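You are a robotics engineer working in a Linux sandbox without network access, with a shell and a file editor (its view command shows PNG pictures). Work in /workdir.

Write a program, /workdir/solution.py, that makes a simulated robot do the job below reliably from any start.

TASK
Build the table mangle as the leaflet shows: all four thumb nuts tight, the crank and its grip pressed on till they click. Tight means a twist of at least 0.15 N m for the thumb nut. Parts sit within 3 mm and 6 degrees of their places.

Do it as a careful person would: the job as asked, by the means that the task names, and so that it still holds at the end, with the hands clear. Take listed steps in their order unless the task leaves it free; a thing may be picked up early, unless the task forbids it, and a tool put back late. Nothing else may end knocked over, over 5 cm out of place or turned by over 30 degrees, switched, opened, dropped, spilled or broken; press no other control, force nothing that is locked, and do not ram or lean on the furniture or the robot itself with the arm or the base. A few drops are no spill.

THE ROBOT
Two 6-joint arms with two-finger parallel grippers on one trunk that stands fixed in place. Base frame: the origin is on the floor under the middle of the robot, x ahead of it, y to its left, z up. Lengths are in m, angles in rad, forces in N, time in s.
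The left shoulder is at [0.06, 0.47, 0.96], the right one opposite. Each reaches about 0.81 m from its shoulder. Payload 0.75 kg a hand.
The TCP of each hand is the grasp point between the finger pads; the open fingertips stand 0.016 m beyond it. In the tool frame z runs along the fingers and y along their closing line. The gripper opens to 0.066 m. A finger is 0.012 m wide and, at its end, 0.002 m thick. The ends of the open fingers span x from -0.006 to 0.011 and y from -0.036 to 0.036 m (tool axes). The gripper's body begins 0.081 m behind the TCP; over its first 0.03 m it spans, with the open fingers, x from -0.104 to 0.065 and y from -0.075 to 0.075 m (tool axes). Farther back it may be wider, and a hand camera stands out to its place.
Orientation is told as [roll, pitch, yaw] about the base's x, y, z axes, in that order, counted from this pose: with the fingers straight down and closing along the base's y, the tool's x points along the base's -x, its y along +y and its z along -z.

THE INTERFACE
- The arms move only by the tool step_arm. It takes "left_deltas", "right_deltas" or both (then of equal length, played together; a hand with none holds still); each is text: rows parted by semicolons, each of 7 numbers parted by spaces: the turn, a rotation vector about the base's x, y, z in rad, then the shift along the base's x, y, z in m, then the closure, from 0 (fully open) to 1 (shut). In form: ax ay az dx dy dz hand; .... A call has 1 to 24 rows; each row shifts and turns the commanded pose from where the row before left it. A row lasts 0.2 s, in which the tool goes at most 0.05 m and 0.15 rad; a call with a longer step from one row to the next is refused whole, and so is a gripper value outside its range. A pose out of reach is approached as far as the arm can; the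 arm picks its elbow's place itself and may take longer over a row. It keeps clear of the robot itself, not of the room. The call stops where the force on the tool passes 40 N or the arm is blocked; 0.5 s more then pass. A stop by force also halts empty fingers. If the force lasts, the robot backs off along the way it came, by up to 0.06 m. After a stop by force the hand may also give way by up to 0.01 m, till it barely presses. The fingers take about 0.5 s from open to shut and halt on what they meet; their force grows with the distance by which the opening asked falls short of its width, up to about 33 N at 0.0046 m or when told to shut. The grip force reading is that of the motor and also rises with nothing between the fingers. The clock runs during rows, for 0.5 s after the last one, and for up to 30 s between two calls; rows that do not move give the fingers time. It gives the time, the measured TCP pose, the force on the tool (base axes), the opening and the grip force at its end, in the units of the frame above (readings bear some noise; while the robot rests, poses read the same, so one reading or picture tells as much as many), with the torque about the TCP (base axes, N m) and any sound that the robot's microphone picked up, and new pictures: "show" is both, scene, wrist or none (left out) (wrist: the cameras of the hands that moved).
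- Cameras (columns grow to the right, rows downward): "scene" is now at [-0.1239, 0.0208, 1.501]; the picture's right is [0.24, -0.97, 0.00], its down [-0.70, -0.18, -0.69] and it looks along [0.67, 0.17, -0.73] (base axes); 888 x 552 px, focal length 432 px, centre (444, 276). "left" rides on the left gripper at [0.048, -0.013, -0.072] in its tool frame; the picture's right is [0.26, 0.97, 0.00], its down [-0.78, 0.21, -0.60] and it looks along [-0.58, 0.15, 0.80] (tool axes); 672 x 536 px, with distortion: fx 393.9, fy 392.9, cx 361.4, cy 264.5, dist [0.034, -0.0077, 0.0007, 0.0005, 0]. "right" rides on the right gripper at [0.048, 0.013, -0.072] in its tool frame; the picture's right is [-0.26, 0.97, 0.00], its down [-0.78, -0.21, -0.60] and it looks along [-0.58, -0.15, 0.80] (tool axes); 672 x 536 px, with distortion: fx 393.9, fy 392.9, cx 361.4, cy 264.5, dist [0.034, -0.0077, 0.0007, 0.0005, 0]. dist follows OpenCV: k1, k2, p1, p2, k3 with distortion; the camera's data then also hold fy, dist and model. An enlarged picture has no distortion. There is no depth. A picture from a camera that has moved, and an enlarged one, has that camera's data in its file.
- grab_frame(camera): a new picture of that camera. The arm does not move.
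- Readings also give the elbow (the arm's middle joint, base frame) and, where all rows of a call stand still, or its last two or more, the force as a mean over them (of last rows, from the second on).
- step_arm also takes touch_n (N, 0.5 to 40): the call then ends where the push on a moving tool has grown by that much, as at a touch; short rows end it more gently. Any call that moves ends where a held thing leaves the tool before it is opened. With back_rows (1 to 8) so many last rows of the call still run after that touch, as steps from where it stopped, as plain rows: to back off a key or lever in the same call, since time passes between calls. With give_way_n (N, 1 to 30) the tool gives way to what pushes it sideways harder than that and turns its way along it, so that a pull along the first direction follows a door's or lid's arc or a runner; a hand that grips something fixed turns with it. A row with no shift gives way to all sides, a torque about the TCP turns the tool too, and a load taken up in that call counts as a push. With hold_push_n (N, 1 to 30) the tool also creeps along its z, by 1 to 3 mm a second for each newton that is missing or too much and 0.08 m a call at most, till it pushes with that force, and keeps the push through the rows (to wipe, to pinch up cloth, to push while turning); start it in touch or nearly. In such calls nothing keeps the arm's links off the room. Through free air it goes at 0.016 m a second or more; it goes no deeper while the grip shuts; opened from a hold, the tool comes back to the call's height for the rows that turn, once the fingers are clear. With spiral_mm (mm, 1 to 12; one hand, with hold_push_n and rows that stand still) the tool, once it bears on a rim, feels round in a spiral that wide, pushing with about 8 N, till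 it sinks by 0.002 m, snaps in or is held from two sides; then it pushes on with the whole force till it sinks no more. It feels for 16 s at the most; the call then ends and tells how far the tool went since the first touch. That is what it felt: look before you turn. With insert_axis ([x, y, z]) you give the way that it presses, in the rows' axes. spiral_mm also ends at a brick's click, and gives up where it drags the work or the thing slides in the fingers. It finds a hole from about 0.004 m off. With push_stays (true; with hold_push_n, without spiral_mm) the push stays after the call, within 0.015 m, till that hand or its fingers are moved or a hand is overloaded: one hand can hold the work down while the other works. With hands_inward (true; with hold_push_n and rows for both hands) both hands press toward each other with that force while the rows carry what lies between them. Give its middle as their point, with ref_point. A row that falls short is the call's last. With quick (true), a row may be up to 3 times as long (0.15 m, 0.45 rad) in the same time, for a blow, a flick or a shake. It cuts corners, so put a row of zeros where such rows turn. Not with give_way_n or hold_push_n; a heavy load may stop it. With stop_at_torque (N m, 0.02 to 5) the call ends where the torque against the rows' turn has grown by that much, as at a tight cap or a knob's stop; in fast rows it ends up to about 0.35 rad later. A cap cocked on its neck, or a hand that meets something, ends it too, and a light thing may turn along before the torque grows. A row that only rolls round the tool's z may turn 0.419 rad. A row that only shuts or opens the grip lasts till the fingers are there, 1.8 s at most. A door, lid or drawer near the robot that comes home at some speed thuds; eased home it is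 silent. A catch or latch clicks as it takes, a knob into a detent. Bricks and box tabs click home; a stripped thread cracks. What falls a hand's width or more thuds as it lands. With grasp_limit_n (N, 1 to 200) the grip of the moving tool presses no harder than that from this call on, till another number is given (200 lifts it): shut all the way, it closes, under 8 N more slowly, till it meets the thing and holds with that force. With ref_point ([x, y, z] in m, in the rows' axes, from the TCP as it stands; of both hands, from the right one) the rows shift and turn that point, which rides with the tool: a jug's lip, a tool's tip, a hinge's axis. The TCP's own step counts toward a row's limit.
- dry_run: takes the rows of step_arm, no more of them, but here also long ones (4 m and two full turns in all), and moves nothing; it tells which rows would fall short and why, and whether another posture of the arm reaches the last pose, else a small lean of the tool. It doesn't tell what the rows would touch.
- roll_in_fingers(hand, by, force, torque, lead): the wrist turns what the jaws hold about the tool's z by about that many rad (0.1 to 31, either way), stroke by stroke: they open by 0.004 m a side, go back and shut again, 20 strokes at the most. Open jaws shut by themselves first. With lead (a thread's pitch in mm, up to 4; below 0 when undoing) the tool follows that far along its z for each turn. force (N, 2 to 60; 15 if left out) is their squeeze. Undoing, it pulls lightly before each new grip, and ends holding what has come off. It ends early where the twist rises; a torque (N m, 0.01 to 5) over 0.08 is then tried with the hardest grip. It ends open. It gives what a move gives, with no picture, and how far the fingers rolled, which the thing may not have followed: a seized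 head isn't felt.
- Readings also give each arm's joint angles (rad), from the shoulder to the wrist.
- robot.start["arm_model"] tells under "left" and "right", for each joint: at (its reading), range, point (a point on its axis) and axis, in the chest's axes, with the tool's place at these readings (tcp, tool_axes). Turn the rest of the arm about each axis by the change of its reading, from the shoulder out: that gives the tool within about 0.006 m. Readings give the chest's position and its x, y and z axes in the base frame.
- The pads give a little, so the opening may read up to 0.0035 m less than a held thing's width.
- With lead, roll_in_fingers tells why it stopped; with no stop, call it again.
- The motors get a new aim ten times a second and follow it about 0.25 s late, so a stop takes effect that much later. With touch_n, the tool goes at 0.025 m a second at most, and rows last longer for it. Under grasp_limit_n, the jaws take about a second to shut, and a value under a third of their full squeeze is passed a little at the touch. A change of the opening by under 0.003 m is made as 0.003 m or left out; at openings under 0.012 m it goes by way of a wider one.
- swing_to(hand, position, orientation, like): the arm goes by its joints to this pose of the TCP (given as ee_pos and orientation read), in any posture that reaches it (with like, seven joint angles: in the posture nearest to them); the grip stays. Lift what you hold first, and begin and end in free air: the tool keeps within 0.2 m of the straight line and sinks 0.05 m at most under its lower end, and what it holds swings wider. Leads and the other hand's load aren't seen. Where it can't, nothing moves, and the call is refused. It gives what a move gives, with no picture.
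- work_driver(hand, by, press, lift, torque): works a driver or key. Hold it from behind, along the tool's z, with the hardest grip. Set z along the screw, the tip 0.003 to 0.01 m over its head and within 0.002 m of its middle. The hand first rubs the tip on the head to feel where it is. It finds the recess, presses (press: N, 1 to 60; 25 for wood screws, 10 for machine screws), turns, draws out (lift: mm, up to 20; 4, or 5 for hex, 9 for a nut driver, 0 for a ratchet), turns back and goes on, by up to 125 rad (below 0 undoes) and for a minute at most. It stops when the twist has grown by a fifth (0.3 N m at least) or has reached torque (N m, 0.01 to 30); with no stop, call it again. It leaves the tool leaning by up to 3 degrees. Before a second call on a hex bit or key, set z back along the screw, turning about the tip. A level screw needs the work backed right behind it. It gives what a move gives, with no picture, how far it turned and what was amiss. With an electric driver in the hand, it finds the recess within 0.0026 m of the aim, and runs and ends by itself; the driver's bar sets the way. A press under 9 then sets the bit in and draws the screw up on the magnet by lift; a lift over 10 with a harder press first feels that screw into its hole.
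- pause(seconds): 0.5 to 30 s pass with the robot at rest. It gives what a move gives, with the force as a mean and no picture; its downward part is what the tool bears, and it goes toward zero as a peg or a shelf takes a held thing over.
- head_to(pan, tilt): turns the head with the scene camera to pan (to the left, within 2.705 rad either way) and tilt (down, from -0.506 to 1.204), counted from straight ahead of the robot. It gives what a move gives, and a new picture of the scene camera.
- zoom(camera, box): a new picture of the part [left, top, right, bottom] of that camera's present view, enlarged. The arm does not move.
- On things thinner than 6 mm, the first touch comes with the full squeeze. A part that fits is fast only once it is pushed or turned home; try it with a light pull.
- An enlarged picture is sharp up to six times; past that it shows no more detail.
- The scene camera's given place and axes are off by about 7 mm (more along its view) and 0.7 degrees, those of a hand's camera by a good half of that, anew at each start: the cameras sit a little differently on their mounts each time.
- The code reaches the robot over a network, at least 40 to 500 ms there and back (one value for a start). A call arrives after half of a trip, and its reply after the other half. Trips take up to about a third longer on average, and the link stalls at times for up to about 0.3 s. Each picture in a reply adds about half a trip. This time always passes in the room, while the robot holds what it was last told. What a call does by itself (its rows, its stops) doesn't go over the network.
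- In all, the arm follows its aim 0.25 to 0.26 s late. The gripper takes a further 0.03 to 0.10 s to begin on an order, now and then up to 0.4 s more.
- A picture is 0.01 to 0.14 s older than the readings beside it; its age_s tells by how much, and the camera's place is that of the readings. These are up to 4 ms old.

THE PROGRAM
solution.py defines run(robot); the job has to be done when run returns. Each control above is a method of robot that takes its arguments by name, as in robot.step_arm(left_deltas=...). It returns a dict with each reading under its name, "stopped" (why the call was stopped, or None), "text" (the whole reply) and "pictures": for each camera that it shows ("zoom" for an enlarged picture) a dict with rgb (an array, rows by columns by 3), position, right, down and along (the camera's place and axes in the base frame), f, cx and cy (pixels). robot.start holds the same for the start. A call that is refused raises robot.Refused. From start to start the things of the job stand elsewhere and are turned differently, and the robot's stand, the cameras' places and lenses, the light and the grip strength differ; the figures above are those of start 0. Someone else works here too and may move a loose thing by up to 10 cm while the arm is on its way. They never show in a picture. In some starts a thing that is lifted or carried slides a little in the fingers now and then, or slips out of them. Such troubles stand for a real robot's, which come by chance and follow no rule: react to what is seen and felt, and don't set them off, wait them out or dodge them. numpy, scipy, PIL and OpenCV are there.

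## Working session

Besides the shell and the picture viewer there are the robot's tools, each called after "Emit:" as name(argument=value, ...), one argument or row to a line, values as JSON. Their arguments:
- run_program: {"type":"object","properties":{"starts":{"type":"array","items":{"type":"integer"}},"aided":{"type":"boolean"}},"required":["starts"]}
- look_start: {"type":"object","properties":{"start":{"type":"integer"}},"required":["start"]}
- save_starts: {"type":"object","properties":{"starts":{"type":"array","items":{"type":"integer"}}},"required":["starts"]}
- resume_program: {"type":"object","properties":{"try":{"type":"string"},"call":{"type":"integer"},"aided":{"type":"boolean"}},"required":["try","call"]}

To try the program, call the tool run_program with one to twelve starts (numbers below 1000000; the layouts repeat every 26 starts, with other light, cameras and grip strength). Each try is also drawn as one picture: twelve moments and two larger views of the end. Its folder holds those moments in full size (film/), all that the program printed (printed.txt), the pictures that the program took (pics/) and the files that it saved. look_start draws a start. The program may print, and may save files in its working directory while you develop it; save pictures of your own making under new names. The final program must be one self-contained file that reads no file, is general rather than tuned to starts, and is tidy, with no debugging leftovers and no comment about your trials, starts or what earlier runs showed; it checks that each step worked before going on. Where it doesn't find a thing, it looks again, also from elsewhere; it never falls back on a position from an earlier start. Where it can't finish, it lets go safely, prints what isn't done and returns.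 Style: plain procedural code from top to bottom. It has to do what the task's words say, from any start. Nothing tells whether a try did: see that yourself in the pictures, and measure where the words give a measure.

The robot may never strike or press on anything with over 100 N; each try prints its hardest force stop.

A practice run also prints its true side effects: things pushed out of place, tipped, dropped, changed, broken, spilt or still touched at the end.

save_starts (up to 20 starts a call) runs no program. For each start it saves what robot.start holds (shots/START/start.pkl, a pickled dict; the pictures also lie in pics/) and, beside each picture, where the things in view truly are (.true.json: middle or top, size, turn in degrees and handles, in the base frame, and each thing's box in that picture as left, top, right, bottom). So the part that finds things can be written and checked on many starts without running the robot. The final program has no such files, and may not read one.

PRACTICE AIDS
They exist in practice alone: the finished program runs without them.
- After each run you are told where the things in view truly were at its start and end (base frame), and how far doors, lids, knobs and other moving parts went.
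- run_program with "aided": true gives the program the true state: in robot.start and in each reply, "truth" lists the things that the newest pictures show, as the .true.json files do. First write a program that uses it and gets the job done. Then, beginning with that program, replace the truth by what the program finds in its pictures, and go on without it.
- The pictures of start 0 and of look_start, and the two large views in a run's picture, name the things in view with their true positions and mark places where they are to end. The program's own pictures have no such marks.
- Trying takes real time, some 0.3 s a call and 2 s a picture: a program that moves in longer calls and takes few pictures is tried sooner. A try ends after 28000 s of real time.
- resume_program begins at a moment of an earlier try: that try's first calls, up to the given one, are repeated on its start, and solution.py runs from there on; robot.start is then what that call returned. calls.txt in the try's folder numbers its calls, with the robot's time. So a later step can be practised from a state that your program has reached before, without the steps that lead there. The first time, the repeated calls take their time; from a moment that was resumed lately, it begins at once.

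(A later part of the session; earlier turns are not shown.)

```bash
cd /workdir && cat src/60_plan.py src/25_parts.py src/83_nuts.py src/devtail.py
```

```text
# ---------------------------------------------------------------- planning

HOVER = 45 * MM
NEVER = 1e4
RELAY_COST = 6.0
LEAST_ROOM = 0.6 * MM
GRASPS, CLEAR = {}, {}


def grasps_of(name):
    """All grasps of a kind of part: the tool's poses in the part's frame, their widths and costs."""
    if name not in GRASPS:
        rows = []
        for centre, line, width, depth, cost in KINDS[name]["pinches"]:
            for y in (line, -line):
                x = unit(np.cross(y, Z if abs(y[2]) < 0.9 else Y))
                for spin in spins(Y, 36):
                    R = np.column_stack([x, y, np.cross(x, y)]) @ spin
                    if name not in ("drive roller", "top roller") or R[2, 2] < -0.7:
                        rows.append((pose(np.array(centre) * MM + R @ (depth * MM * Z - TIP), R), width * MM, cost))
        GRASPS[name] = [np.array(column) for column in zip(*rows)]
    return GRASPS[name]


def posture_cost(hand, T, floor):
    """How awkward the poses T are for an arm; NEVER where it can't reach or dips under the floor."""
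    q, left = joints_for(hand, T)
    margin = np.minimum(q - JOINT_RANGE[:, 0], JOINT_RANGE[:, 1] - q)
    corners = np.vstack([SHAPES["palm"]["corners"], SHAPES["wrist"]["corners"]])
    lowest = T[..., 2, 3] + (T[..., 2, :3] @ corners.T).min(-1)
    tight = (ramp(margin, np.array([0, 0, 0, 0.8, 0.45, 0.5]) + 1e-6, 0) ** 2).sum(-1)
    cost = 2 * tight + 4 * ramp(left, 0.045, 0.008) ** 2 + 0.6 * np.arccos(np.clip(-T[..., 2, 2], -1, 1)) ** 2 \
        + 0.04 * (q[..., 3] ** 2 + q[..., 5] ** 2)
    return np.where((left > 0.008) & (margin.min(-1) > 0.04) & (lowest > floor + 3 * MM), cost, NEVER)


def room_at(hand, T, width, obstacles, limit=5 * MM):
    """How much room the hand has at a pose. Its body, being less surely placed, counts as nearer."""
    q = reachable(hand, T)
    if q is None:
        return -1.0
    for k, body in enumerate(bodies(hand, q, width, T)[:5]):
        scale = 1 if k < 2 else 2.5
        limit = gap_to(body, obstacles, limit * scale) / scale
        if limit <= 0:
            break
    return limit


def backed(T, distance):
    return T @ pose(-distance * Z)


def opening_for(hand, T, width, obstacles):
    """How wide to open at a grasp, and the room that leaves on the way in or out."""
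    best = (-1.0, width)
    for extra in (14 * MM, 10 * MM, 6.5 * MM):
        room = 5 * MM
        for distance in (0, 10 * MM, 22 * MM, HOVER):
            room = room_at(hand, backed(T, distance), min(width + extra, OPENING), obstacles, room) if room > best[0] else room
        best = max(best, (room, min(width + extra, OPENING)))
        if room > 3.2 * MM:
            break
    return best[1], best[0]


def stop_cost(hand, stop, grasp, width, obstacles, part):
    """What it costs to take or leave a part at a stop, and to move it along the stop's way. Less room will do for one that is already held."""
    T = stop["pose"] @ grasp
    if room_at(hand, T, width + 6.5 * MM, obstacles, MM) < LEAST_ROOM * (1 if part else 0.1):
        return NEVER
    room = opening_for(hand, T, width, obstacles + part)[1]
    for distance in np.linspace(0, stop["travel"], 2 + int(stop["travel"] / (25 * MM)))[1:]:
        room = room_at(hand, pose(stop["way"] * distance) @ T, width, obstacles, room) if room > 0 else room
    return NEVER if room < LEAST_ROOM * (1 if part else 0.1) else 2.5 * ramp(room, 3.2 * MM, MM) ** 2 + 8 * (room < MM)


def free_spots(cell, part, obstacles):
    """A few places on the board with room for a part, where the arms reach well. A frame needs room only for its foot."""
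    radius, spots = 0.04 if part["name"] == "frame" else part["shape"]["radius"], []
    points = np.vstack([carry(t["pose"], t["shape"]["wire"]) for t in obstacles if t["name"] in KINDS or t["name"] in ("holders", "base")])
    grid = np.array([(x, y, 0) for x in np.arange(-0.225, 0.07, 0.01) for y in np.arange(-0.365, 0.37, 0.01)])
    room = cKDTree(points[:, :2]).query(grid[:, :2])[0] - radius
    for thing in obstacles:
        if thing["name"] in ("base", "drip pan"):
            local = carry(inverse(thing["pose"]), grid)[:, :2]
            room[np.all((local > thing["shape"]["low"][:2]) & (local < thing["shape"]["high"][:2]), axis=1)] = -1
    reaches = np.array([np.linalg.norm((grid - hand["shoulder"])[:, :2], axis=1) for hand in cell["hands"].values()])
    inside = np.array([edge_distance(point) for point in grid]) > radius + 6 * MM
    for reach, count in ((reaches.max(0), 3), (reaches[0], 1), (reaches[1], 1)):
        cost = np.where(inside & (room > 6 * MM), 10 * np.maximum(reach, 0.5) + 1.5 * ramp(room, 0.035, 0) ** 2, NEVER)
        for _ in range(count):
            for spot_ in spots:
                cost[np.linalg.norm(grid - spot_, axis=1) < 0.035] = NEVER
            if cost.min() < NEVER:
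                spots.append(grid[cost.argmin()])
    return spots


def lift_for(cell, part):
    """How far a part has to be lifted to come free. Only on the base can it be between guides."""
    lift, others = HOVER, without(cell["things"], part)
    while np.all(np.abs(middle_of(part)[:2]) < [0.06, 0.113]) and gap_to(dict(part, pose=pose((lift - 12 * MM) * Z) @ part["pose"]), others, 3 * MM) < 3 * MM:
        lift += 10 * MM
    return lift


def lowered(name, R, place):
    """The pose of a part, turned by R, that touches the board at a place."""
    T = centred(name, R, place)
    return pose(-Z * carry(T, SHAPES[name]["corners"])[:, 2].min()) @ T


def resting_poses(cell, part, obstacles):
    """Where a part can be put down for a while: where it lay, on the board, in its rack, or the pan across the racked rollers."""
    name, rests = part["name"], [part["lay"]] if "lay" in part and gap_to(dict(part, pose=pose(2 * MM * Z) @ part["lay"]), obstacles, MM) > 0 else []
    racked = [t for t in obstacles if t["name"].endswith("roller") and norm(t["pose"][:3, 3] - KINDS[t["name"]]["homes"][0][:3, 3]) < 8 * MM]
    if name == "drip pan" and len(racked) == 2:
        rests += [spot(-156.2, y, 44, turn(yaw * DEG * Z)) for y in (-25, 0) for yaw in (0, 90, 180, 270)]
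    if name.endswith("roller"):
        return rests + KINDS[name]["homes"]
    turns = spins(Z, 12) if name == "frame" else lying_turns(name, 12)
    return rests + [lowered(name, R, place) for place in free_spots(cell, part, obstacles) for R in turns]


def cheapest_chain(cost, own, rests):
    """The cheapest series of (stop, arm, grasp) from the first stop, by way of rests, to a goal."""
    goals = 1 + rests
    levels = [cost[goals:].min(0)]
    leaving = []
    for _ in range(2 if rests else 0):
        leaving.append((cost[1:goals] + own + levels[-1]).reshape(rests, -1))
        levels.append(np.minimum(levels[0], (cost[1:goals] + RELAY_COST + leaving[-1].min(1)[:, None, None]).min(0)))
    total = cost[0] + own + levels[-1]
    (arm, grasp), stop, chain = np.unravel_index(total.argmin(), total.shape), 0, []
    for level in range(len(levels) - 1, -1, -1):
        chain.append((stop, arm, grasp))
        if levels[level][arm, grasp] >= levels[0][arm, grasp]:
            return total.min(), chain + [(goals + cost[goals:, arm, grasp].argmin(), arm, grasp)]
        rest = (cost[1:goals, arm, grasp] + leaving[level - 1].min(1)).argmin()
        chain.append((1 + rest, arm, grasp))
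        stop, (arm, grasp) = 1 + rest, np.unravel_index(leaving[level - 1][rest].argmin(), total.shape)


def rough_costs(hands, stop, grasps, widths):
    """What each grasp costs each arm at a stop, going only by its reach, the board under the fingers and where its camera looks."""
    T, floor = stop["pose"] @ grasps, stop.get("floor", 0.0)
    tips = T[:, 2, 3] + T[:, 2, :3] @ TIP - np.abs(T[:, 2, 1]) * (widths / 2 + 4 * MM) - np.abs(T[:, 2, 0]) * 4.5 * MM
    possible = (T[:, 2, 2] < 0.15) & (tips > floor) & (widths > stop.get("width", 0))
    cost = np.full((len(hands), len(grasps)), NEVER, np.float32)
    for arm, hand in enumerate(hands):
        blind = ramp(T[possible, :3, :3] @ hand["mount"][:3, 2] @ stop["way"], -0.35, 0.35) * (abs(stop["way"][2]) < 0.5)
        cost[arm, possible] = stop["cost"] + 3 * blind + np.maximum(*(posture_cost(hand, pose(stop["way"] * distance) @ T[possible], floor)
                                                                      for distance in (0, stop["travel"])))
    return cost


def fits_round(name, g):
    """Whether the hand, in the part's grasp number g, stays clear of the part itself."""
    if (name, g) not in CLEAR:
        T, width = grasps_of(name)[0][g], grasps_of(name)[1][g] + 2.4 * MM
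        hand = [thing_at("left finger", T @ pose(Y * width / 2)), thing_at("right finger", T @ pose(-Y * width / 2)), thing_at("palm", T)]
        CLEAR[name, g] = gap_to(thing_at(name, np.eye(4)), hand, MM) > 0.3 * MM
    return CLEAR[name, g]


def best_chain(cost, own, rests, extra_cost, limit):
    """The cheapest chain and its cost. Only entries that matter get their extra cost, which is slow to find."""
    checked = np.zeros(cost.shape, bool)
    cost += np.float32(0.15)
    for count in range(3000):
        if count % 50 == 0:
            columns = np.nonzero((cost.min(1) < NEVER / 2).sum(0) > 1)[0]
            table = np.ascontiguousarray(cost[:, :, columns])
        total, chain = cheapest_chain(table, own[columns].astype(np.float32), rests) if len(columns) else (NEVER, [])
        if total > limit:
            break
        unchecked = [(k, arm, column) for k, arm, column in chain if not checked[k, arm, columns[column]]]
        if not unchecked:
            return total, [(k, arm, columns[column]) for k, arm, column in chain]
        for k, arm, column in sorted(unchecked, key=lambda entry: 0 < entry[0] <= rests):
            entry = (k, arm, columns[column])
            extra = extra_cost(*entry)
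            cost[entry] += extra - 0.15
            checked[entry], table[:, :, column] = True, cost[:, :, columns[column]]
            if cost[entry] > NEVER / 2:
                break
    return NEVER, None


def plan(cell, part, goals):
    """How to get a part to one of the goals, putting it down on the way for a new grasp where needed.

    Gives the hand, the grasp and its width for the first stretch, and the goal or the resting pose at
    which that stretch ends. None if there is no way.
    """
    hands, obstacles = list(cell["hands"].values()), without(cell["things"], part) + screens_of(cell)[:3]
    grasps, widths, own = grasps_of(part["name"])
    holder = next((k for k, hand in enumerate(hands) if hand["held"] is part), None)
    if holder is not None:
        grasps, widths, own = np.r_[grasps, [inverse(hands[holder]["grasp"])]], np.r_[widths, hands[holder]["pinch"]], np.r_[own, NEVER]
    known, route = {}, None

    def extra_cost(k, arm, g):
        if k == 0 and holder is not None:
            return 0.0
        if own[g] < NEVER and not fits_round(part["name"], g):
            cost[:, :, g] = NEVER
            return 0.0
        key = (k == 0, arm, round(widths[g], 4), np.round(stops[k]["pose"] @ grasps[g], 4).tobytes())
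        if key not in known:
            known[key] = stop_cost(hands[arm], stops[k], grasps[g], widths[g], obstacles, [dict(part, pose=stops[k]["pose"])] * int(own[g] < NEVER))
        return known[key]

    for with_rests in (False, True):
        rests = resting_poses(cell, part, obstacles) if with_rests else []
        stops = [{"pose": T, "way": Z, "travel": HOVER, "cost": 0.0} for T in [part["pose"]] + rests] + goals
        stops[0]["travel"] = lift_for(cell, part)
        stops[0]["floor"] = -10 * MM if edge_distance(middle_of(part)) < part["shape"]["radius"] + 15 * MM else 0.0
        cost = np.array([rough_costs(hands, stop, grasps, widths) for stop in stops])
        if holder is not None:
            cost[0] = NEVER
            cost[0, holder, -1] = -NEVER
        for grasp, arm in part.get("failed", []):
            cost[0, arm] += 1.0 * (np.abs(grasps - grasp).max((1, 2)) < 0.3) * (holder is None)
        total, chain = best_chain(cost, own, len(rests), extra_cost, route["cost"] if route else NEVER / 2)
        if chain:
            k, arm, g = chain[1]
            route = {"hand": hands[arm], "grasp": grasps[g], "width": widths[g], "stop": stops[k], "cost": total, "stretches": len(chain) // 2}
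        if total < RELAY_COST + 2:
            break
    return route


def arm_room(cell, hand, q, obstacles, limit):
    parts = bodies(hand, q)
    held = [dict(hand["held"], pose=parts[2]["pose"] @ hand["grasp"])] if hand["held"] else []
    for body in held + parts[:5]:
        limit = gap_to(body, obstacles, limit)
    return limit


def joint_line(hand, a, b):
    """Points on the straight line between two postures, one for each row."""
    poses = [links(hand, a + (b - a) * share)[2] for share in np.linspace(0, 1, 9)]
    count = 1 + int(8 * max(max(norm(Q[:3, 3] - P[:3, 3]) / 0.03, norm(turn_vector(Q[:3, :3] @ P[:3, :3].T)) / 0.115) for P, Q in zip(poses, poses[1:])))
    return [a + (b - a) * k / count for k in range(1, count + 1)]


def travel(cell, hand, goal):
    """Takes the arm through free air to a posture, raising it from the shoulder as far as is needed."""
    obstacles = without(cell["things"], hand["held"]) + screens_of(cell, hand)
    ends = [(links(hand, q)[2][:3, 3], arm_room(cell, hand, q, obstacles, 0.025)) for q in (hand["q"], goal)]
    tucks = [np.array([0, -a, b, 0, 0, 0]) for a, b in ((0, 0), (0.08, 0), (0.18, 0), (0.32, 0.05), (0.5, 0.2), (0.75, 0.4))]
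    best = (-np.inf, None)
    for up, down in sorted(((a, b) for a in tucks for b in tucks), key=lambda pair: -1.3 * pair[0][1] - pair[1][1] + abs(pair[0][1] - pair[1][1])):
        corners, path, spare = [hand["q"], hand["q"] + up, goal + down, goal], [], 0.0
        for a, b in zip(corners, corners[1:]):
            path += joint_line(hand, a, b) + [b] * (b is not goal) if norm(b - a) > 1e-9 else []
        for q in path[:-1]:
            point = links(hand, q)[2][:3, 3]
            needed = min([0.022] + [room - 3 * MM + 0.15 * norm(point - end) for end, room in ends])
            spare = min(spare, arm_room(cell, hand, q, obstacles, 0.025) - needed)
            if spare <= best[0]:
                break
        if spare > best[0]:
            best = (spare, path)
        if spare >= 0:
            break
    return not follow(cell, hand, best[1] or [goal])["stopped"]


# ---------------------------------------------------------------- what is known of each kind of part

def spins(axis, count):
    return [turn(axis * 2 * np.pi * k / count) for k in range(count)]


def around(axis, centres, width, depth, cost=0.0):
    """Pinches across a cylinder, from all sides."""
    return [(centre, R @ X, width, depth, cost) for centre in centres for R in spins(axis, 24)[:12]]


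# count; colour; the turns that leave it looking the same; the directions that point down when it
# lies stably; where its holder keeps it; and its pinches: middle (mm), closing line, width (mm), how
# far the fingertips pass that middle (mm), cost.
< truncated lines 289-369 >
...ngertips. Leaning, they reach higher and farther."""
    return pose(carry(nut["pose"], (13.5 + 6 * R[2, 2]) * MM * Z) + 2.5 * MM * R[:, 2] * [1, 1, 0] - R @ NUT_POINT, R)


def orbit(cell, hand, nut, angle):
    """Swings the tool clockwise round a nut's axis."""
    centre = middle_of(nut)
    return glide(cell, hand, about(centre, -angle * nut["pose"][:3, 2]) @ tool(hand), 6 * MM, centre, contact=True)


def turning_stance(cell, nut):
    """The hand that turns a nut, and its orientation: as upright as its reach allows."""
    obstacles, options = without(cell["things"], nut) + screens_of(cell)[:3], []
    for hand in cell["hands"].values():
        outward = unit((middle_of(nut) - hand["shoulder"]) * [1, 1, 0])
        for lean in np.arange(0, 64, 3) * DEG:
            for yaw in np.arange(-60, 61, 15) * DEG:
                R = turn(yaw * Z) @ turn(np.cross(outward, Z) * lean) @ turn_between(X, outward) @ FINGERS_DOWN
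                poses = np.array([around_nut(nut, turn(angle * Z) @ R) for angle in (-ORBIT, 0, ORBIT)])
                options.append((posture_cost(hand, poses, 0).max() + 16 * lean + 0.3 * abs(yaw), hand, R, poses))
    for room in (2 * MM, LEAST_ROOM):
        for cost, hand, R, poses in sorted(options, key=lambda option: option[0]):
            if cost < NEVER and all(room_at(hand, T, NUT_OPENING, obstacles) > room for T in poses):
                return hand, R
    return None, None


def swing_room(cell, hand, nut, R):
    """How far the wrist may roll each way with the fingertips staying on the nut's rim."""
    obstacles = without(obstacles_for(cell, hand), nut)
    for swing in np.arange(0.8, 0.25, -0.05):
        poses = [around_nut(nut, R) @ pose(R=turn(share * swing * Z)) for share in (-1, -0.5, 0.5, 1)]
        if all(abs(T[2, 1]) < 0.22 and room_at(hand, T, NUT_OPENING, obstacles) > 1.5 * MM for T in poses):
            return swing
    return 0.25


def watch_nut(cell, hand, nut):
    """How high the nut stands over its seat, or None if the pictures don't show it on its stud."""
    for _ in range(2):
        nut["cov"] = spread((0.7, 0.7, 1.5), 1.5)
        if look(cell, hand, [nut]) and nut["score"] > 0.3:
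            return nut["pose"][2, 3] - NUT_SEAT
    return None


def spin(cell, hand, nut, R, drop, follows):
    """Spins a nut down its thread by about so much, in quick strokes of the wrist with a light grip, of which it follows a share."""
    loose, light = closure_for(NUT_OPENING), closure_for(NUT_WIDTH - 3 * MM)
    swing = swing_room(cell, hand, nut, R)
    strokes = 2 if swing > 0.41 else 3
    rolls, closures = zip(*([(-swing, loose), (-swing, light), (swing, light), (swing, light), (swing, loose)] * strokes + [(0, loose)]))
    gain = follows * strokes * 2 * swing * -R[2, 2] / (2 * np.pi) * PITCH
    for _ in range(int(drop / gain + 0.8)):
        settle(cell, hand, around_nut(nut, R), 1.8 * MM, NUT_POINT, 0.01, 0.5 * Z)
        send(cell, hand, [hand["aim"] + [0, 0, 0, 0, 0, hand["sign"] * roll] for roll in rolls], closures, quick=True)
        nut["pose"] = pose(-0.9 * min(gain, max(nut["pose"][2, 3] - NUT_SEAT, 0)) * Z) @ nut["pose"]


def wrench(cell, hand, nut, R, least):
    """One stroke round the nut's own axis with the hardest grip, of at least so many steps. Gives the twist that it took."""
    start, twist = around_nut(nut, turn(ORBIT * Z) @ R) @ pose(-0.8 * MM * X), 0.0
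    glide(cell, hand, start, 10 * MM, middle_of(nut))
    settle(cell, hand, start, 1.4 * MM, NUT_POINT, 0.01, 0.5 * Z)
    set_fingers(cell, hand, 0.0)
    for count in range(4):
        if hand["width"] > NUT_WIDTH - 2.5 * MM and (count < least or twist < TIGHT):
            orbit(cell, hand, nut, ORBIT / 2)
            twist = max(twist, (-hand["wrench"][3:] @ hand["read"][:3, 2] - ROLL_FRICTION) / -R[2, 2])
    let_go(cell, hand, NUT_OPENING)
    return twist


def tighten(cell, hand, nut, R):
    """Wrenches a nut that spins no farther. A leaning hand feels the twist poorly, so it gives more strokes."""
    twists = [wrench(cell, hand, nut, R, 4) for _ in range(1 + int(6 * (1 + R[2, 2])))]
    while max(twists) > TIGHT / 2 and len(twists) < 5 and sum(twist > TIGHT for twist in twists) < 2:
        twists.append(wrench(cell, hand, nut, R, 1))
    glide(cell, hand, around_nut(nut, R), 10 * MM, middle_of(nut))
    return sum(twist > TIGHT for twist in twists) >= 2


def screw_on(cell, nut):
    """Spins a nut that stands on its stud down till it stops, then tightens it. False if that doesn't work."""
    hand, R = turning_stance(cell, nut)
    nut["cov"] = spread((0.7, 0.7, 1.2), 1.5)
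    if hand is None or not reach_for(cell, hand, nut, inverse(nut["pose"]) @ around_nut(nut, R), NUT_WIDTH):
        return False
    set_fingers(cell, hand, NUT_OPENING)
    height, follows, stalls, tight = nut["pose"][2, 3] - NUT_SEAT, 0.9, 0, False
    while not tight and stalls < 5 and height is not None:
        drop = np.clip(height, 0.9 * MM, 2 * MM)
        spin(cell, hand, nut, R, drop, follows)
        before, height = height, watch_nut(cell, hand, nut)
        if height is not None and height > 2 * MM:
            follows = np.clip(follows * (0.3 + 0.7 * (before - height) / drop), 0.3, 1)
        if height is not None and before - height < 0.35 * drop:
            stalls += 1
            tight = height < (2 + 0.4 * stalls) * MM and tighten(cell, hand, nut, R)
    withdraw(cell, hand)
    nut["tight"] = tight
    return tight


# ================= DEV ONLY =================
import pickle, time, traceback, copy
from PIL import Image, ImageDraw
np.set_printoptions(precision=1, suppress=True, linewidth=220)
DEV = {"calls": 0, "time": 0, "depth": 0, "moves": [], "n": 0, "last": None, "t0": time.time()}
def dlog(*a):
    with open("log.txt", "a") as f: print("%4d %4.0f %s" % (DEV["calls"], DEV["time"], " " * DEV["depth"]), *a, file=f)
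class Counted:
    def __init__(s, robot): s.r, s.start, s.Refused = robot, robot.start, robot.Refused
    def __getattr__(s, name):
        def call(**kw):
            if time.time() - DEV["t0"] > DEV_CAP: raise RuntimeError("time cap")
            r = getattr(s.r, name)(**kw); DEV["calls"] += 1; DEV["time"] = r.get("time", DEV["time"]); DEV["last"] = r
            if r.get("stopped"): dlog("STOPPED", name, r["stopped"])
            extra = [l for l in r.get("text", "").split("\n") if l and not l.startswith(("time", "left", "right", "chest", "head pan", "stopped", "stops so far"))]
            if extra and name not in ("grab_frame", "zoom"): dlog("TEXT", name, " | ".join(extra)[:400])
            return r
        return call
def strip(cell):
    shapes = {id(v): k for k, v in SHAPES.items()}
    class P(pickle.Pickler):
        def persistent_id(s, o): return shapes.get(id(o)) if isinstance(o, dict) else "robot" if isinstance(o, Counted) else None
    return P
def dsave(cell, tag, **more):
    with open("ck_%04d_%s.pkl" % (DEV["calls"], tag), "wb") as f: strip(cell)(f).dump(dict(more, cell=cell, calls=DEV["calls"]))
def dload(path, robot=None):
    class U(pickle.Unpickler):
        def persistent_load(s, k): return robot if k == "robot" else SHAPES[k]
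    return U(open(path, "rb")).load()
def mm(v): return np.round(np.asarray(v) * 1000, 1)
def pstr(T): return "%s %s" % (mm(T[:3, 3]), np.round(turn_vector(T[:3, :3]) / DEG, 1))
def wrap(name, before=None, after=None):
    inner = globals()[name]
    def outer(*a, **k):
        c = before(*a, **k) if before else None
        DEV["depth"] += 1; t = time.process_time()
        try: r = inner(*a, **k)
        finally: DEV["depth"] -= 1
        if after: after(r, c, time.process_time() - t, *a, **k)
        return r
    globals()[name] = outer
def draw(view, things, others, name):
    im = Image.fromarray(view["rgb"]); d = ImageDraw.Draw(im); pts, _, _, own = visible_edges(view, things, others, 5.0)
    for (u, v), o in zip(project(view, pts)[0], own): d.point([(u + .5, v + .5), (u + 1.5, v + .5)], fill=(255, 0, 255) if things[o].get("rides") else (0, 255, 255))
    im.save(name, quality=88)
def _look(r, c, t, cell, hand, focus=()):
    if r is None: return dlog("look", hand["side"], "LOST")
    s = step_of(tool(hand) @ inverse(c[0]), c[0][:3, 3]); held = hand["held"]; txt = ""
    if held:
        g = step_of(hand["grasp"] @ inverse(c[1]), carry(c[1], held["shape"]["middle"])); txt = "| held %.2f/%d %s %s" % (held["score"], held["count"], mm(g[:3]), g[3:] / DEG)
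    for f, p in zip(focus, c[2]):
        g = step_of(f["pose"] @ inverse(p), middle_of(f)); txt += " | %s %.2f/%d %s %s" % (f["name"][:9], f["score"], f["count"], mm(g[:3]), g[3:] / DEG)
    dlog("look", hand["side"][0], "%.1fs" % t, mm(s[:3]), s[3:] / DEG, txt)
    os.makedirs("ov", exist_ok=True); draw(r, cell["things"] + bodies(hand, T=tool(hand))[:2], screens_of(cell, hand), "ov/%04d.jpg" % DEV["calls"])
def _prelook(cell, hand, focus):
    os.makedirs("lk", exist_ok=True)
    with open("lk/%04d.pkl" % (DEV["calls"] + 1), "wb") as f: strip(cell)(f).dump(dict(cell=cell, hand=hand, focus=focus))
wrap("pressing_stance", None, lambda r, c, t, cell, part: dlog("stance", r[0] and (r[0]["side"], np.round(r[1][:, 2] * 10), np.round(r[1][:, 0] * 10))))
wrap("look", lambda cell, hand, focus=(): (_prelook(cell, hand, focus) or tool(hand), hand.get("grasp"), [f["pose"] for f in focus]), _look)
def _follow(r, c, t, cell, hand, path, contact=False, again=2):
    DEV["moves"].append(dict(c, side=hand["side"], path=np.array(path), end=hand["q"].copy(), contact=contact, call=DEV["calls"], read=hand["read"], held=hand["held"] and hand["held"]["name"]))
    A, B = links(hand, path[-1])[2], links(hand, hand["q"])[2]
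    if len(path) > 1 or contact: dlog("move", hand["side"][0], len(path), "by", mm(A[:3, 3] - links(hand, c["q"])[2][:3, 3]), "miss", mm(B[:3, 3] - A[:3, 3]), "F", r[hand["side"] + "_contact_force"], "C" * contact)
wrap("follow", lambda cell, hand, *a, **k: dict(q=hand["q"].copy(), aim=hand["aim"].copy(), way=hand["way"].copy(), fr=friction_of(hand, hand["q"])), _follow)
wrap("settle", lambda cell, hand, goal, tol, point=TIP, lever=0.03, loose=Z: (DEV["calls"], misfit(hand, goal, point, lever, loose)[1]), lambda r, c, t, *a, **k: dlog("settle", mm(c[1]), "->", mm(r), "in", DEV["calls"] - c[0]))
wrap("plan", None, lambda r, c, t, cell, part, goals: dlog("plan", part["name"], pstr(part["pose"]), "%.1fs" % t, r and "%s cost %.1f n%d w%.0f z@pick %s z@stop %s %s" % (
    r["hand"]["side"], r["cost"], r["stretches"], r["width"] * 1000, np.round((part["pose"] @ r["grasp"])[:3, 2] * 10), np.round((r["stop"]["pose"] @ r["grasp"])[:3, 2] * 10), "goal" if "turn" in r["stop"] else mm(r["stop"]["pose"][:3, 3]))))
def _found(r, c, t, cell, *a):
    things = cell["things"]
    for x in things[c:]: dlog("found", x["name"], pstr(x["pose"]), "r%.2f" % x["rating"], "lean" * x["leaning"])
    dlog("find %.1fs missing" % t, missing(things))
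wrap("find_parts", lambda cell, *a: len(cell["things"]), _found)
wrap("set_fingers", None, lambda r, c, t, cell, hand, w, **k: dlog("fingers", mm(w), "->", mm(hand["width"]), r[hand["side"] + "_gripper_force"]))
wrap("calibrate_mount", lambda cell, hand: hand["mount"], lambda r, c, t, cell, hand: dlog("mount", "%.2f" % hand["mount score"], pstr(inverse(c) @ hand["mount"])))
for _n in DEV_TRACE:
    wrap(_n, (lambda n: lambda *a, **k: dlog(n.upper()))(_n), (lambda n: lambda r, c, t, *a, **k: dlog(n, "=", r if not isinstance(r, dict) else "dict") if r is not None else None)(_n))
wrap("seated", None, lambda r, c, t, cell, step, part: dlog("seated", r, pstr(part["pose"]), "seat", pstr(seat_of(cell, step)[0])))
wrap("watch_nut", None, lambda r, c, t, cell, hand, nut: dlog("watch", r and mm(r), "in tool", mm(carry(inverse(tool(hand)) @ nut["pose"], 7.5 * MM * Z))))
wrap("wrench", None, lambda r, c, t, *a: dlog("wrench %.2f" % r))
wrap("orbit", None, lambda r, c, t, cell, hand, *a: dlog("orbit tw %.2f w %.1f" % (-hand["wrench"][3:] @ hand["read"][:3, 2], hand["width"] * 1000), np.round(hand["wrench"][:3])))
wrap("turning_stance", None, lambda r, c, t, cell, nut: dlog("stance", r[0] and (r[0]["side"], round(np.degrees(np.arccos(-r[1][2, 2]))))))
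wrap("push", None, lambda r, c, t, cell, hand, f, p: dlog("push %.0f" % norm(f), mm(tool(hand)[:3, 3]), np.round(hand["wrench"][:3]), cell["sounds"]))
wrap("slide_to", None, lambda r, c, t, cell, hand, step, goal, h: dlog("slide_to", mm(h), r, hand["held"] and mm((inverse(seat_of(cell, step)[0]) @ hand["held"]["pose"])[:3, 3])))
wrap("inspect", lambda cell, parts: [p["pose"] for p in parts], lambda r, c, t, cell, parts: [dlog("inspect", p["name"], "%.2f" % p["score"], mm(middle_of(p) - carry(T, p["shape"]["middle"])), "at", mm(middle_of(p))) for p, T in zip(parts, c)])
def _swing(r, c, t, cell, crank):
    dlog("swing %.1f -> %.1f %.2f %.1fs" % (c, swing_of(crank) / DEG, crank["score"], t), "hub", mm(crank["pose"][:3, 3]), "base", pstr(cell["mounted"]["base", 0]["pose"]))
    draw(DEV["head"], cell["things"], screens_of(cell), "ov/%04d.jpg" % DEV["calls"])
wrap("find_swing", lambda cell, crank: swing_of(crank) / DEG, _swing)
wrap("mangle_view", None, lambda r, c, t, *a: DEV.update(head=r))
wrap("rub", None, lambda r, c, t, cell, hand, step, *a: dlog("rub", mm((inverse(seat_of(cell, step)[0]) @ hand["held"]["pose"])[:3, 3])))
def run(robot):
    DEV["t0"] = time.time(); robot = Counted(robot); first = 0; cell = None
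    try:
        if DEV_RESUME:
            ck = dload(DEV_RESUME, robot); cell, first, DEV["calls"] = ck["cell"], ck["index"], ck["calls"]; cell.setdefault("sounds", ""); cell.setdefault("blanks", []); cell["mounted"].setdefault(("base", 0), cell["things"][2])
        else:
            cell = set_up(robot)
        dlog("origin", mm(cell["origin"]))
        if DEV_SCRIPT: return exec(open("/workdir/" + DEV_SCRIPT).read(), dict(globals(), cell=cell, robot=robot))
        for index in range(first, min(DEV_LAST, len(STEPS))):
            if index in DEV_SKIP: continue
            dsave(cell, "s%02d" % index, index=index); DEV["index"] = index; dlog("=== STEP", index, STEPS[index][:2], "real %.0f cpu %.0f" % (time.time() - DEV["t0"], time.process_time()))
            if not do_step(cell, STEPS[index]):
                print("Not done from", index, STEPS[index][:2]); break
        else:
            dsave(cell, "s%02d" % (index + 1), index=index + 1)
            if index + 1 == len(STEPS):
                STEPS[:] = [s for k, s in enumerate(STEPS) if k not in DEV_SKIP]; dlog("=== STEP 18 finish"); print("AMISS", finish(cell))
        if not any(hand["held"] for hand in cell["hands"].values()):
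            for hand in cell["hands"].values(): park(cell, hand)
    except Exception as e:
        dlog(traceback.format_exc()); print("CRASH", repr(e)[:200])
    finally:
        dlog("END real %.0f cpu %.0f" % (time.time() - DEV["t0"], time.process_time())); pickle.dump(DEV["moves"], open("moves.pkl", "wb"))
        if cell: dsave(cell, "end", index=DEV.get("index", 0))
```

```bash
cd /workdir && grep -l "spiral" *.py src/*.py runs/*/calls.txt 2>/dev/null | head -20; cat x6.py; cat runs/037_start1/log.txt | tail -60; ls *.md notes* 2>/dev/null
```

```text
hand=cell["hands"]["right"]
def rd(r): return np.r_[r["right_ee_pos"],r["right_orientation"]]*1000
def seq(tag,rows,k,v,pre):
    row=lambda v:" ".join("%.8f"%(v*(i==k)) for i in range(6))+" 0"
    a=rd(robot.step_arm(right_deltas="; ".join([row(pre)]*2+[row(0)]*3)))
    b=rd(robot.step_arm(right_deltas="; ".join([row(v)]*rows+[row(0)]*3)))
    dlog("SEQ",tag,rows,v,"asked %.2f"%(rows*v*1000),"got",b-a)
for v in (0.0004,0.0006,0.0014,0.0016,0.004,0.006,0.0124,0.0126,0.014,0.016):
    seq("yaw",20,2,v,0.02)
    robot.step_arm(right_deltas="; ".join(["0 0 -0.1 0 0 0 0"]*int(round(v*20/0.1+1)))); robot.step_arm(right_deltas="0 0 0.05 0 0 0 0")
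for v in (0.00004,0.00006,0.00014,0.00016,0.00044,0.00054,0.00124,0.00146):
    seq("y",20,4,v,0.004)
   0    0  origin [0. 0. 0.]
   2    7  SEQ yaw 20 0.0004 asked 8.00 got [ 0.  -0.4  0.2 -2.  -1.   7. ]
   6   16  SEQ yaw 20 0.0006 asked 12.00 got [ 0.   0.2 -0.1  4.   1.  12. ]
  10   25  SEQ yaw 20 0.0014 asked 28.00 got [-0.3  0.   0.5  0.   0.  31. ]
  14   34  SEQ yaw 20 0.0016 asked 32.00 got [ 0.2  0.1  0.   0.   1.  31. ]
  18   44  SEQ yaw 20 0.004 asked 80.00 got [ 0.3  1.   0.2  5.  -2.  77. ]
  22   53  SEQ yaw 20 0.006 asked 120.00 got [  0.1  -1.6   0.3  -2.    1.  113. ]
  26   62  SEQ yaw 20 0.0124 asked 248.00 got [ -0.3  -0.2  -0.4   7.    2.  248. ]
  30   72  SEQ yaw 20 0.0126 asked 252.00 got [ -0.6   0.3  -0.4   2.    2.  246. ]
  34   82  SEQ yaw 20 0.014 asked 280.00 got [ -0.2   0.1   0.2   9.    2.  281. ]
  38   92  SEQ yaw 20 0.016 asked 320.00 got [ -0.8   1.    0.3   9.    3.  331. ]
  42  101  SEQ y 20 4e-05 asked 0.80 got [ 0.6  0.4  0.7  2.  -1.   0. ]
  44  109  SEQ y 20 6e-05 asked 1.20 got [-0.6  3.5  0.   0.   0.   0. ]
  46  116  SEQ y 20 0.00014 asked 2.80 got [0.5 2.9 1.8 0.  0.  0. ]
  48  123  SEQ y 20 0.00016 asked 3.20 got [ 0.2  4.6  0.8  0.  -3.   0. ]
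  50  130  SEQ y 20 0.00044 asked 8.80 got [0.7 6.6 0.3 0.  0.  0. ]
  52  137  SEQ y 20 0.00054 asked 10.80 got [0.7 9.5 0.2 0.  0.  0. ]
  54  144  SEQ y 20 0.00124 asked 24.80 got [ 0.8 24.   0.2 -2.   0.   0. ]
  56  152  SEQ y 20 0.00146 asked 29.20 got [ 0.1 30.3 -1.3  0.   0.   0. ]
  56  152  END real 107 cpu 1
```

```bash
cd /workdir && sed -n 14,81p src/25_parts.py; grep -n "crank\|grip\|PIN" src/20_models.py
```

```text
# count; colour; the turns that leave it looking the same; the directions that point down when it
# lies stably; where its holder keeps it; and its pinches: middle (mm), closing line, width (mm), how
# far the fingertips pass that middle (mm), cost.
KINDS = {
    "drip pan": dict(
        count=1, colour="steel", same=spins(Z, 2), downs=[-Z], homes=[],
        pinches=[((s * 48.3, y, 11), X, 1.4, 2, abs(y) / 60) for s in BOTH for y in (-55, -28, 0, 28, 55)]
        + [((x, s * 77.3, 11), Y, 1.4, 2, 0.7 + abs(x) / 60) for s in BOTH for x in (-25, 0, 25)]),
    "frame": dict(
        count=2, colour="green", same=spins(Z, 2), downs=[-Z, Y], homes=[spot(5.2, y, 0) for y in (255, 330)],
        pinches=[((s * 21, 0, z), Y, 16, 2, cost) for s in BOTH for z, cost in ((110, 0), (95, 0.2))]
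        + [((s * 22.3, 0, 85), X, 27.4, 3, 5) for s in BOTH]),
    "lower bearing": dict(
        count=2, colour="brass", same=spins(Z, 2), downs=[-Z, Z, Y, X], homes=[],
        pinches=[((0, 0, 8.5), Y, 27.2, 1, 0), ((0, 0, 9.5), X, 16.1, 1, 1), ((0, 0, 5), Y, 27.2, 1, 0.5)]
        + [((s * 10, 0, 13), Y, 27.2, 1, 2) for s in BOTH] + [((0, s * 11, 12), X, 32, 1, 2.5) for s in BOTH]),
    "upper bearing": dict(
        count=2, colour="cream", same=spins(Z, 2), downs=[-Z, Y, X], homes=[],
        pinches=[((0, 0, 14), Y, 27.2, 1, 0), ((0, 0, 16), X, 16.1, 1, 1), ((0, 0, 18), Y, 27.2, 1, 0.7)]
        + [((s * 10, 0, 14), Y, 27.2, 1, 2) for s in BOTH] + [((0, s * 11, 14), X, 32, 1, 2.5) for s in BOTH]),
    "drive roller": dict(
        count=1, colour="blue", same=spins(Y, 24), axis=Y, downs=[-Z], homes=[spot(-191.2, 0, 24)],
        pinches=[pinch for y in (-28, -14, 0, 14, 28) for pinch in around(Y, [(0, y, 0)], 40, 5, abs(y) / 25)]),
    "top roller": dict(
        count=1, colour="cream", same=spins(Y, 24), axis=Y, downs=[-Z], homes=[spot(-121.2, 0, 24)],
        pinches=[pinch for y in (-28, -14, 0, 14, 28) for pinch in around(Y, [(0, y, 0)], 40, 5, abs(y) / 25)]),
    "buffer": dict(
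        count=2, colour="red", same=spins(Z, 2) + [turn(np.pi * X), turn(np.pi * Y)], downs=[-Z, X, Y], homes=[],
        pinches=[((0, 0, 8.8), Y, 27.8, 1, 0), ((0, 0, 8.8), X, 15.8, 1, 0.3), ((0, 0, 8.8), Z, 17.6, 1, 0.3)]),
    "top bar": dict(
        count=1, colour="green", same=spins(Z, 2), downs=[-Z], homes=[],
        pinches=[((0, y, 15), X, 16, 1, abs(y) / 25) for y in (-30, -15, 0, 15, 30)]),
    "thumb nut": dict(
        count=4, colour="black", same=spins(Z, 24), axis=Z, downs=[-Z, Z, X], homes=[],
        pinches=around(Z, [(0, 0, 9)], 21.6, 1.5)),
    "crank": dict(
        count=1, colour="steel", same=[np.eye(3)], downs=[unit([1, 0, -0.076]), unit([-1, 0, -0.076]), Y],
        homes=[spot(35.3, -347, 0, np.column_stack([-Y, -Z, X]))],
        pinches=around(Y, [(0, -11, 0)], 22, 2.5) + around(Y, [(0, -7, 0)], 22, 2.5, 0.4) + around(Y, [(0, -4.5, 0)], 22, 2.5, 1)
        + around(Y, [PIN - 9.3 * Y], 8, 1.5, 2.5) + [((0, -18, -22), X, 13.2, 2, 2), ((0, -18, -24), Y, 7.3, 3, 2)]),
    "grip": dict(
        count=1, colour="red", same=spins(Y, 24), axis=Y, downs=[-Z, Y], homes=[],
        pinches=around(Y, [(0, -22, 0)], 22, 2.5) + around(Y, [(0, -29, 0)], 22, 2.5, 0.4)),
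}


def thing_at(name, T, **more):
    return dict(name=name, shape=SHAPES[name], pose=T, **more)


def centred(name, R, middle):
    """The pose of a part that is turned by R and has its middle at the given point."""
    return pose(middle - R @ SHAPES[name]["middle"], R)


def lying_turns(name, count):
    """The orientations in which a part lies stably, count to a full turn about the vertical."""
    kind = KINDS[name]
    return [yaw @ turn_between(down, -Z) for down in kind["downs"]
            for yaw in spins(Z, count)[:1 if abs(kind.get("axis", 0 * Z) @ down) > 0.9 else count]]


def turn_apart(name, A, B):
    """The angle between two orientations of a part, its symmetry aside."""
    kind = KINDS[name]
    if "axis" in kind:
        return angle_between(A @ kind["axis"], B @ kind["axis"])
    return min(norm(turn_vector(A.T @ B @ same)) for same in kind["same"])
7:PIN = np.array([0, -21.7, -50.1])
24:def crank(*more):
25:    return shape([rod(11, (-22, 0), Y), block(span(6.6), (-21.7, -14.2), (-58, -6), foot=0.7, corner=0.7), rod(4, (-46, -21.7), Y, PIN * Z, (0.6, 0)), *more],
80:    "crank": crank(),
81:    "grip": shape([rod(11, (-40.3, 0), Y, bevels=(3.05, 0))], [hole(5.2, (0, 0, 0), Y)], spacing=0.7),
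82:    "crank with grip": crank(rod(11, (-41, -1), Y, PIN, (3, 0))),
```

```bash
cd /workdir; cat x5.py; cat runs/036_start1/log.txt | head -90
```

```text
hand=cell["hands"]["right"]; park(cell,cell["hands"]["left"])
R=turn(-0.5*Y)@turn(0.5*X)@turn(np.pi/2*Z)@FINGERS_DOWN
T=pose([-0.12,-0.33,0.27],R)
if reachable(hand,T) is None: T=pose([-0.12,-0.33,0.27],turn(-0.5*Y)@turn(0.5*X)@turn(-np.pi/2*Z)@FINGERS_DOWN)
travel(cell,hand,reachable(hand,T))
def seq(tag,n,rows,dy,**kw):
    P=[]
    for k in range(n+1):
        r=robot.step_arm(right_deltas="; ".join(["0 0 0 0 %.7f 0 0"%(dy*MM*(k>0))]*(rows if k else 1)),**(kw if k else {}))
        P.append(np.r_[r["right_ee_pos"],r["right_orientation"]]*1000)
    D=np.diff(P,axis=0); dlog("SEQ",tag,"mean",D.mean(0),"sd",D.std(0),"cum sd",(np.array(P)-np.outer(np.arange(n+1),D.mean(0))).std(0)); dlog("   dx",D[:,0]); dlog("   dy",D[:,1]); dlog("   dz",D[:,2]); dlog("   dyaw",D[:,5])
seq("preload",3,4,4)
seq("zero",4,1,0)
seq("1x1",14,1,1)
seq("1x0.1",8,1,.1)
seq("1x0.001",8,1,.001)
seq("10x0.1",10,10,.1)
seq("20x0.05",8,20,.05)
seq("1x3",8,1,3)
seq("touch",8,1,1,touch_n=35)
seq("giveway",8,1,1,give_way_n=30)
seq("hold",4,1,0,hold_push_n=2,insert_axis=[0,1,0])
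   2    9  move l 33 by [-89.4 598.9   1.5] miss [ 0.7 -0.2  0.1] F [2.1, 1.2, 1.1] 
   3   12  move r 11 by [-132.6 -166.2   46.6] miss [ 0.3 -1.1 -0.9] F [4.6, 0.2, 4.4] 
   4   12  SURVEY
   7   12   found top roller [-121.8    0.2   24. ] [0. 0. 0.] r0.87 
   7   12   found drive roller [-191.9    0.2   24. ] [ 0. -0. -0.] r0.81 
   7   12   found frame [  5.2 330.4  -0. ] [ 0.  -0.2 -0.1] r0.81 
   7   12   found frame [  5.3 255.5  -0. ] [ 0.1 -0.2 -0.1] r0.80 
   7   12   found top bar [-80.3 180.1  -0. ] [-0.1 -0.2 89.9] r0.76 
   7   12   found drip pan [   9.5 -225.2   -0. ] [  0.2   0.3 179.9] r0.68 
   7   12   found buffer [-202.7 -270.    -0. ] [ -0.   -0.  -57.4] r0.79 
   7   12   found thumb nut [-216.8 -193.9   -0. ] [-0.   0.   0.3] r0.78 
   7   12   found thumb nut [-175.7 -170.    -0. ] [-0.  -0.  -0.1] r0.77 
   7   12   found buffer [-226.9 -361.    -0. ] [  0.    0.  168.4] r0.77 
   7   12   found grip [ -78.7 -333.4   11. ] [-0.  -0.  90.2] r0.77 
   7   12   found thumb nut [-180.9 -317.    -0. ] [-0.  -0.  -0.1] r0.75 
   7   12   found thumb nut [-134.7 -334.2   -0. ] [ 0.  -0.   0.2] r0.74 
   7   12   found lower bearing [-216.5  173.2   -0. ] [-0.1 -0.1 85. ] r0.65 
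   7   12   found lower bearing [-100.3  330.1   -0. ] [ 0.  -0.1  0. ] r0.64 
   7   12   found upper bearing [-198.4  259.2   -0. ] [  0.   -0.  -19.7] r0.62 
   7   12   found upper bearing [-146.3  307.2   -0. ] [   0.1    0.1 -179.2] r0.60 
   7   12   found crank [-133.2 -281.7   10.9] [ 91.4 -45.6  98.6] r0.52 
   7   12   find 28.5s missing []
   7   12   find 0.0s missing []
   7   12  SCOUT
   8   48   move r 18 by [-31.1 374.1 -80.9] miss [ 1.1 -1.7  2.7] F [-7.2, -11.2, -6.3] 
   9   48   mount 0.77 [-0.1  2.3  1.3] [-0.2 -0.1  0.2]
  10   48   look r 1.0s [ 3.7 -8.9  5.2] [-1.9 -0.1  1.3] 
  10   48  scout = dict
  10   48  SCOUT
  11   55   move r 15 by [ 71.1 120.6 -51.2] miss [ 0.1  1.4 -3.7] F [4.4, 6.8, 0.4] 
  12   55   mount 0.84 [ 0.  -0.1  0.1] [-0.1 -0.1 -0. ]
  13   55   look r 0.6s [-0.3  0.2 -2.1] [-0.9 -1.6  0.3] 
  13   55  scout = dict
  13   55  SCOUT
  14   62   move r 21 by [ 133.5 -205.6   28.8] miss [-1.8  0.1 -1. ] F [-4.3, -2.5, -4.2] 
  15   62   look r 1.0s [-3.   2.6  0.8] [-0.3  1.3 -0.1] 
  15   62  scout = dict
  15   62  find 0.0s missing []
  15   62  SCOUT
  16   68   move r 17 by [-173.2 -288.   106.2] miss [1.8 2.3 0.3] F [1.3, 1.7, -1.7] 
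  17   72   move l 13 by [  73.6 -278.9  -81.7] miss [-1.  -2.2 -3.9] F [-4.0, -0.4, -3.8] 
  18   72   mount 0.88 [4.4 1.6 0.5] [ 0.   0.4 -0.1]
  19   72   look l 1.2s [-0.2 -2.2  0.2] [-0.  -1.8 -2.4] 
  19   72  scout = dict
  19   72  SCOUT
  20   78   move l 11 by [171.5 150.8 -20.5] miss [0.3 4.3 2.5] F [-7.4, -1.2, -4.4] 
  21   78   look l 1.5s [-0.2  1.5  1.5] [ 2.2  0.2 -0.5] 
  21   78  scout = dict
  21   78  SCOUT
  23   87   move l 22 by [  14.2 -273.2  -17.1] miss [ 0.8 -1.  -1.4] F [3.0, -0.1, -0.3] 
  24   87   look l 0.8s [-0.8 -2.9  1.2] [-0.5  0.6  0.1] 
  24   87  scout = dict
  24   87  find 0.0s missing []
  24   87  origin [458.  147.6 752.5]
  26   95  move l 24 by [-259.9  401.3  122.5] miss [ 0.3 -2.1  0.2] F [3.6, 2.2, 0.3] 
  27  100  move r 18 by [ 35.7 328.2 -47.1] miss [-3.2 -1.7  3. ] F [-0.9, 2.1, 3.0] 
  31  106  SEQ preload mean [ 0.4 14.8 -0.3 -1.7  0.  -1.3] sd [1.1 2.1 0.6 1.7 0.  2.6] cum sd [0.7 1.3 0.4 1.  0.  1.6]
  31  106     dx [-0.4 -0.4  2. ]
  31  106     dy [12.  15.3 17.2]
  31  106     dz [-1.1 -0.3  0.4]
  31  106     dyaw [-5.  0.  1.]
  36  111  SEQ zero mean [0.1 0.2 0.2 0.  0.  0. ] sd [0.1 0.  0.  0.  0.  0. ] cum sd [0.1 0.  0.  0.  0.  0. ]
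  36  111     dx [0.  0.1 0.3 0.1]
  36  111     dy [0.2 0.2 0.1 0.2]
  36  111     dz [0.2 0.2 0.2 0.1]
  36  111     dyaw [0. 0. 0. 0.]
  51  126  SEQ 1x1 mean [-0.   0.9 -0.   0.1  0.   0. ] sd [0.4 0.5 0.5 1.  0.8 0.8] cum sd [0.3 0.5 0.4 0.7 0.5 0.5]
  51  126     dx [-0.4 -0.4  0.2  0.3  0.2 -0.4 -0.1  0.2  0.2 -0.6  0.5  0.1 -0.6  0.7]
  51  126     dy [0.7 0.4 1.8 0.8 1.8 0.8 0.5 0.7 0.7 1.8 0.8 0.2 0.7 0.9]
  51  126     dz [-0.3 -0.4  0.2 -0.2  0.2 -0.4 -1.   0.8 -0.2  0.7 -0.4  0.3  0.1  0.1]
  51  126     dyaw [ 0.  0.  0.  0.  0.  0. -2.  2.  0.  0.  0.  0.  0.  0.]
  60  134  SEQ 1x0.1 mean [ 0.1  0.3 -0.   0.   0.   0. ] sd [0.1 0.2 0.4 0.5 1.  0. ] cum sd [0.1 0.2 0.4 0.5 0.6 0. ]
  60  134     dx [ 0.3  0.1  0.   0.1  0.1  0.1  0.2 -0.1]
  60  134     dy [0.6 0.3 0.2 0.4 0.3 0.2 0.1 0.1]
  60  134     dz [-0.1  0.2  0.2  0.1  0.1  0.2  0.2 -1.2]
  60  134     dyaw [0. 0. 0. 0. 0. 0. 0. 0.]
  69  143  SEQ 1x0.001 mean [ 0.1  0.1  0.1 -0.1  0.   0.1] sd [0.1 0.1 0.1 0.3 0.  0.3] cum sd [0.1 0.  0.1 0.3 0.  0.3]
  69  143     dx [0.1 0.  0.1 0.2 0.1 0.  0.1 0. ]
  69  143     dy [0.1 0.1 0.1 0.2 0.1 0.1 0.1 0. ]
  69  143     dz [0.1 0.1 0.  0.3 0.  0.  0.  0. ]
  69  143     dyaw [0. 0. 0. 0. 0. 0. 1. 0.]
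  80  172  SEQ 10x0.1 mean [-0.2  0.9 -0.   0.1  0.2  0.1] sd [0.5 0.5 0.5 1.6 0.7 2.5] cum sd [0.4 0.5 0.5 1.2 0.5 1.4]
  80  172     dx [ 0.  -1.   0.   0.  -0.8  0.3 -0.7  0.1  0.6 -0.3]
  80  172     dy [0.1 1.1 0.4 0.5 1.3 0.7 1.6 1.  0.9 1.5]
  80  172     dz [-0.2  0.   0.3  0.1 -0.3 -1.1  0.2 -0.4  0.8  0.5]
  80  172     dyaw [-1.  0.  0.  0.  0. -2.  6. -4.  2.  0.]
  89  211  SEQ 20x0.05 mean [ 0.1  2.  -0.1  0.   0.2  0. ] sd [0.6 0.5 0.5 1.  0.7 0.9] cum sd [0.4 0.5 0.4 0.9 0.6 0.9]
  89  211     dx [ 0.2  0.3  0.5 -0.6 -0.2  0.7 -0.9  0.8]
  89  211     dy [2.  1.6 1.3 2.2 1.9 1.3 2.6 2.9]
  89  211     dz [ 0.  -0.9 -0.4  0.2  0.4 -0.8  0.7 -0.1]
```

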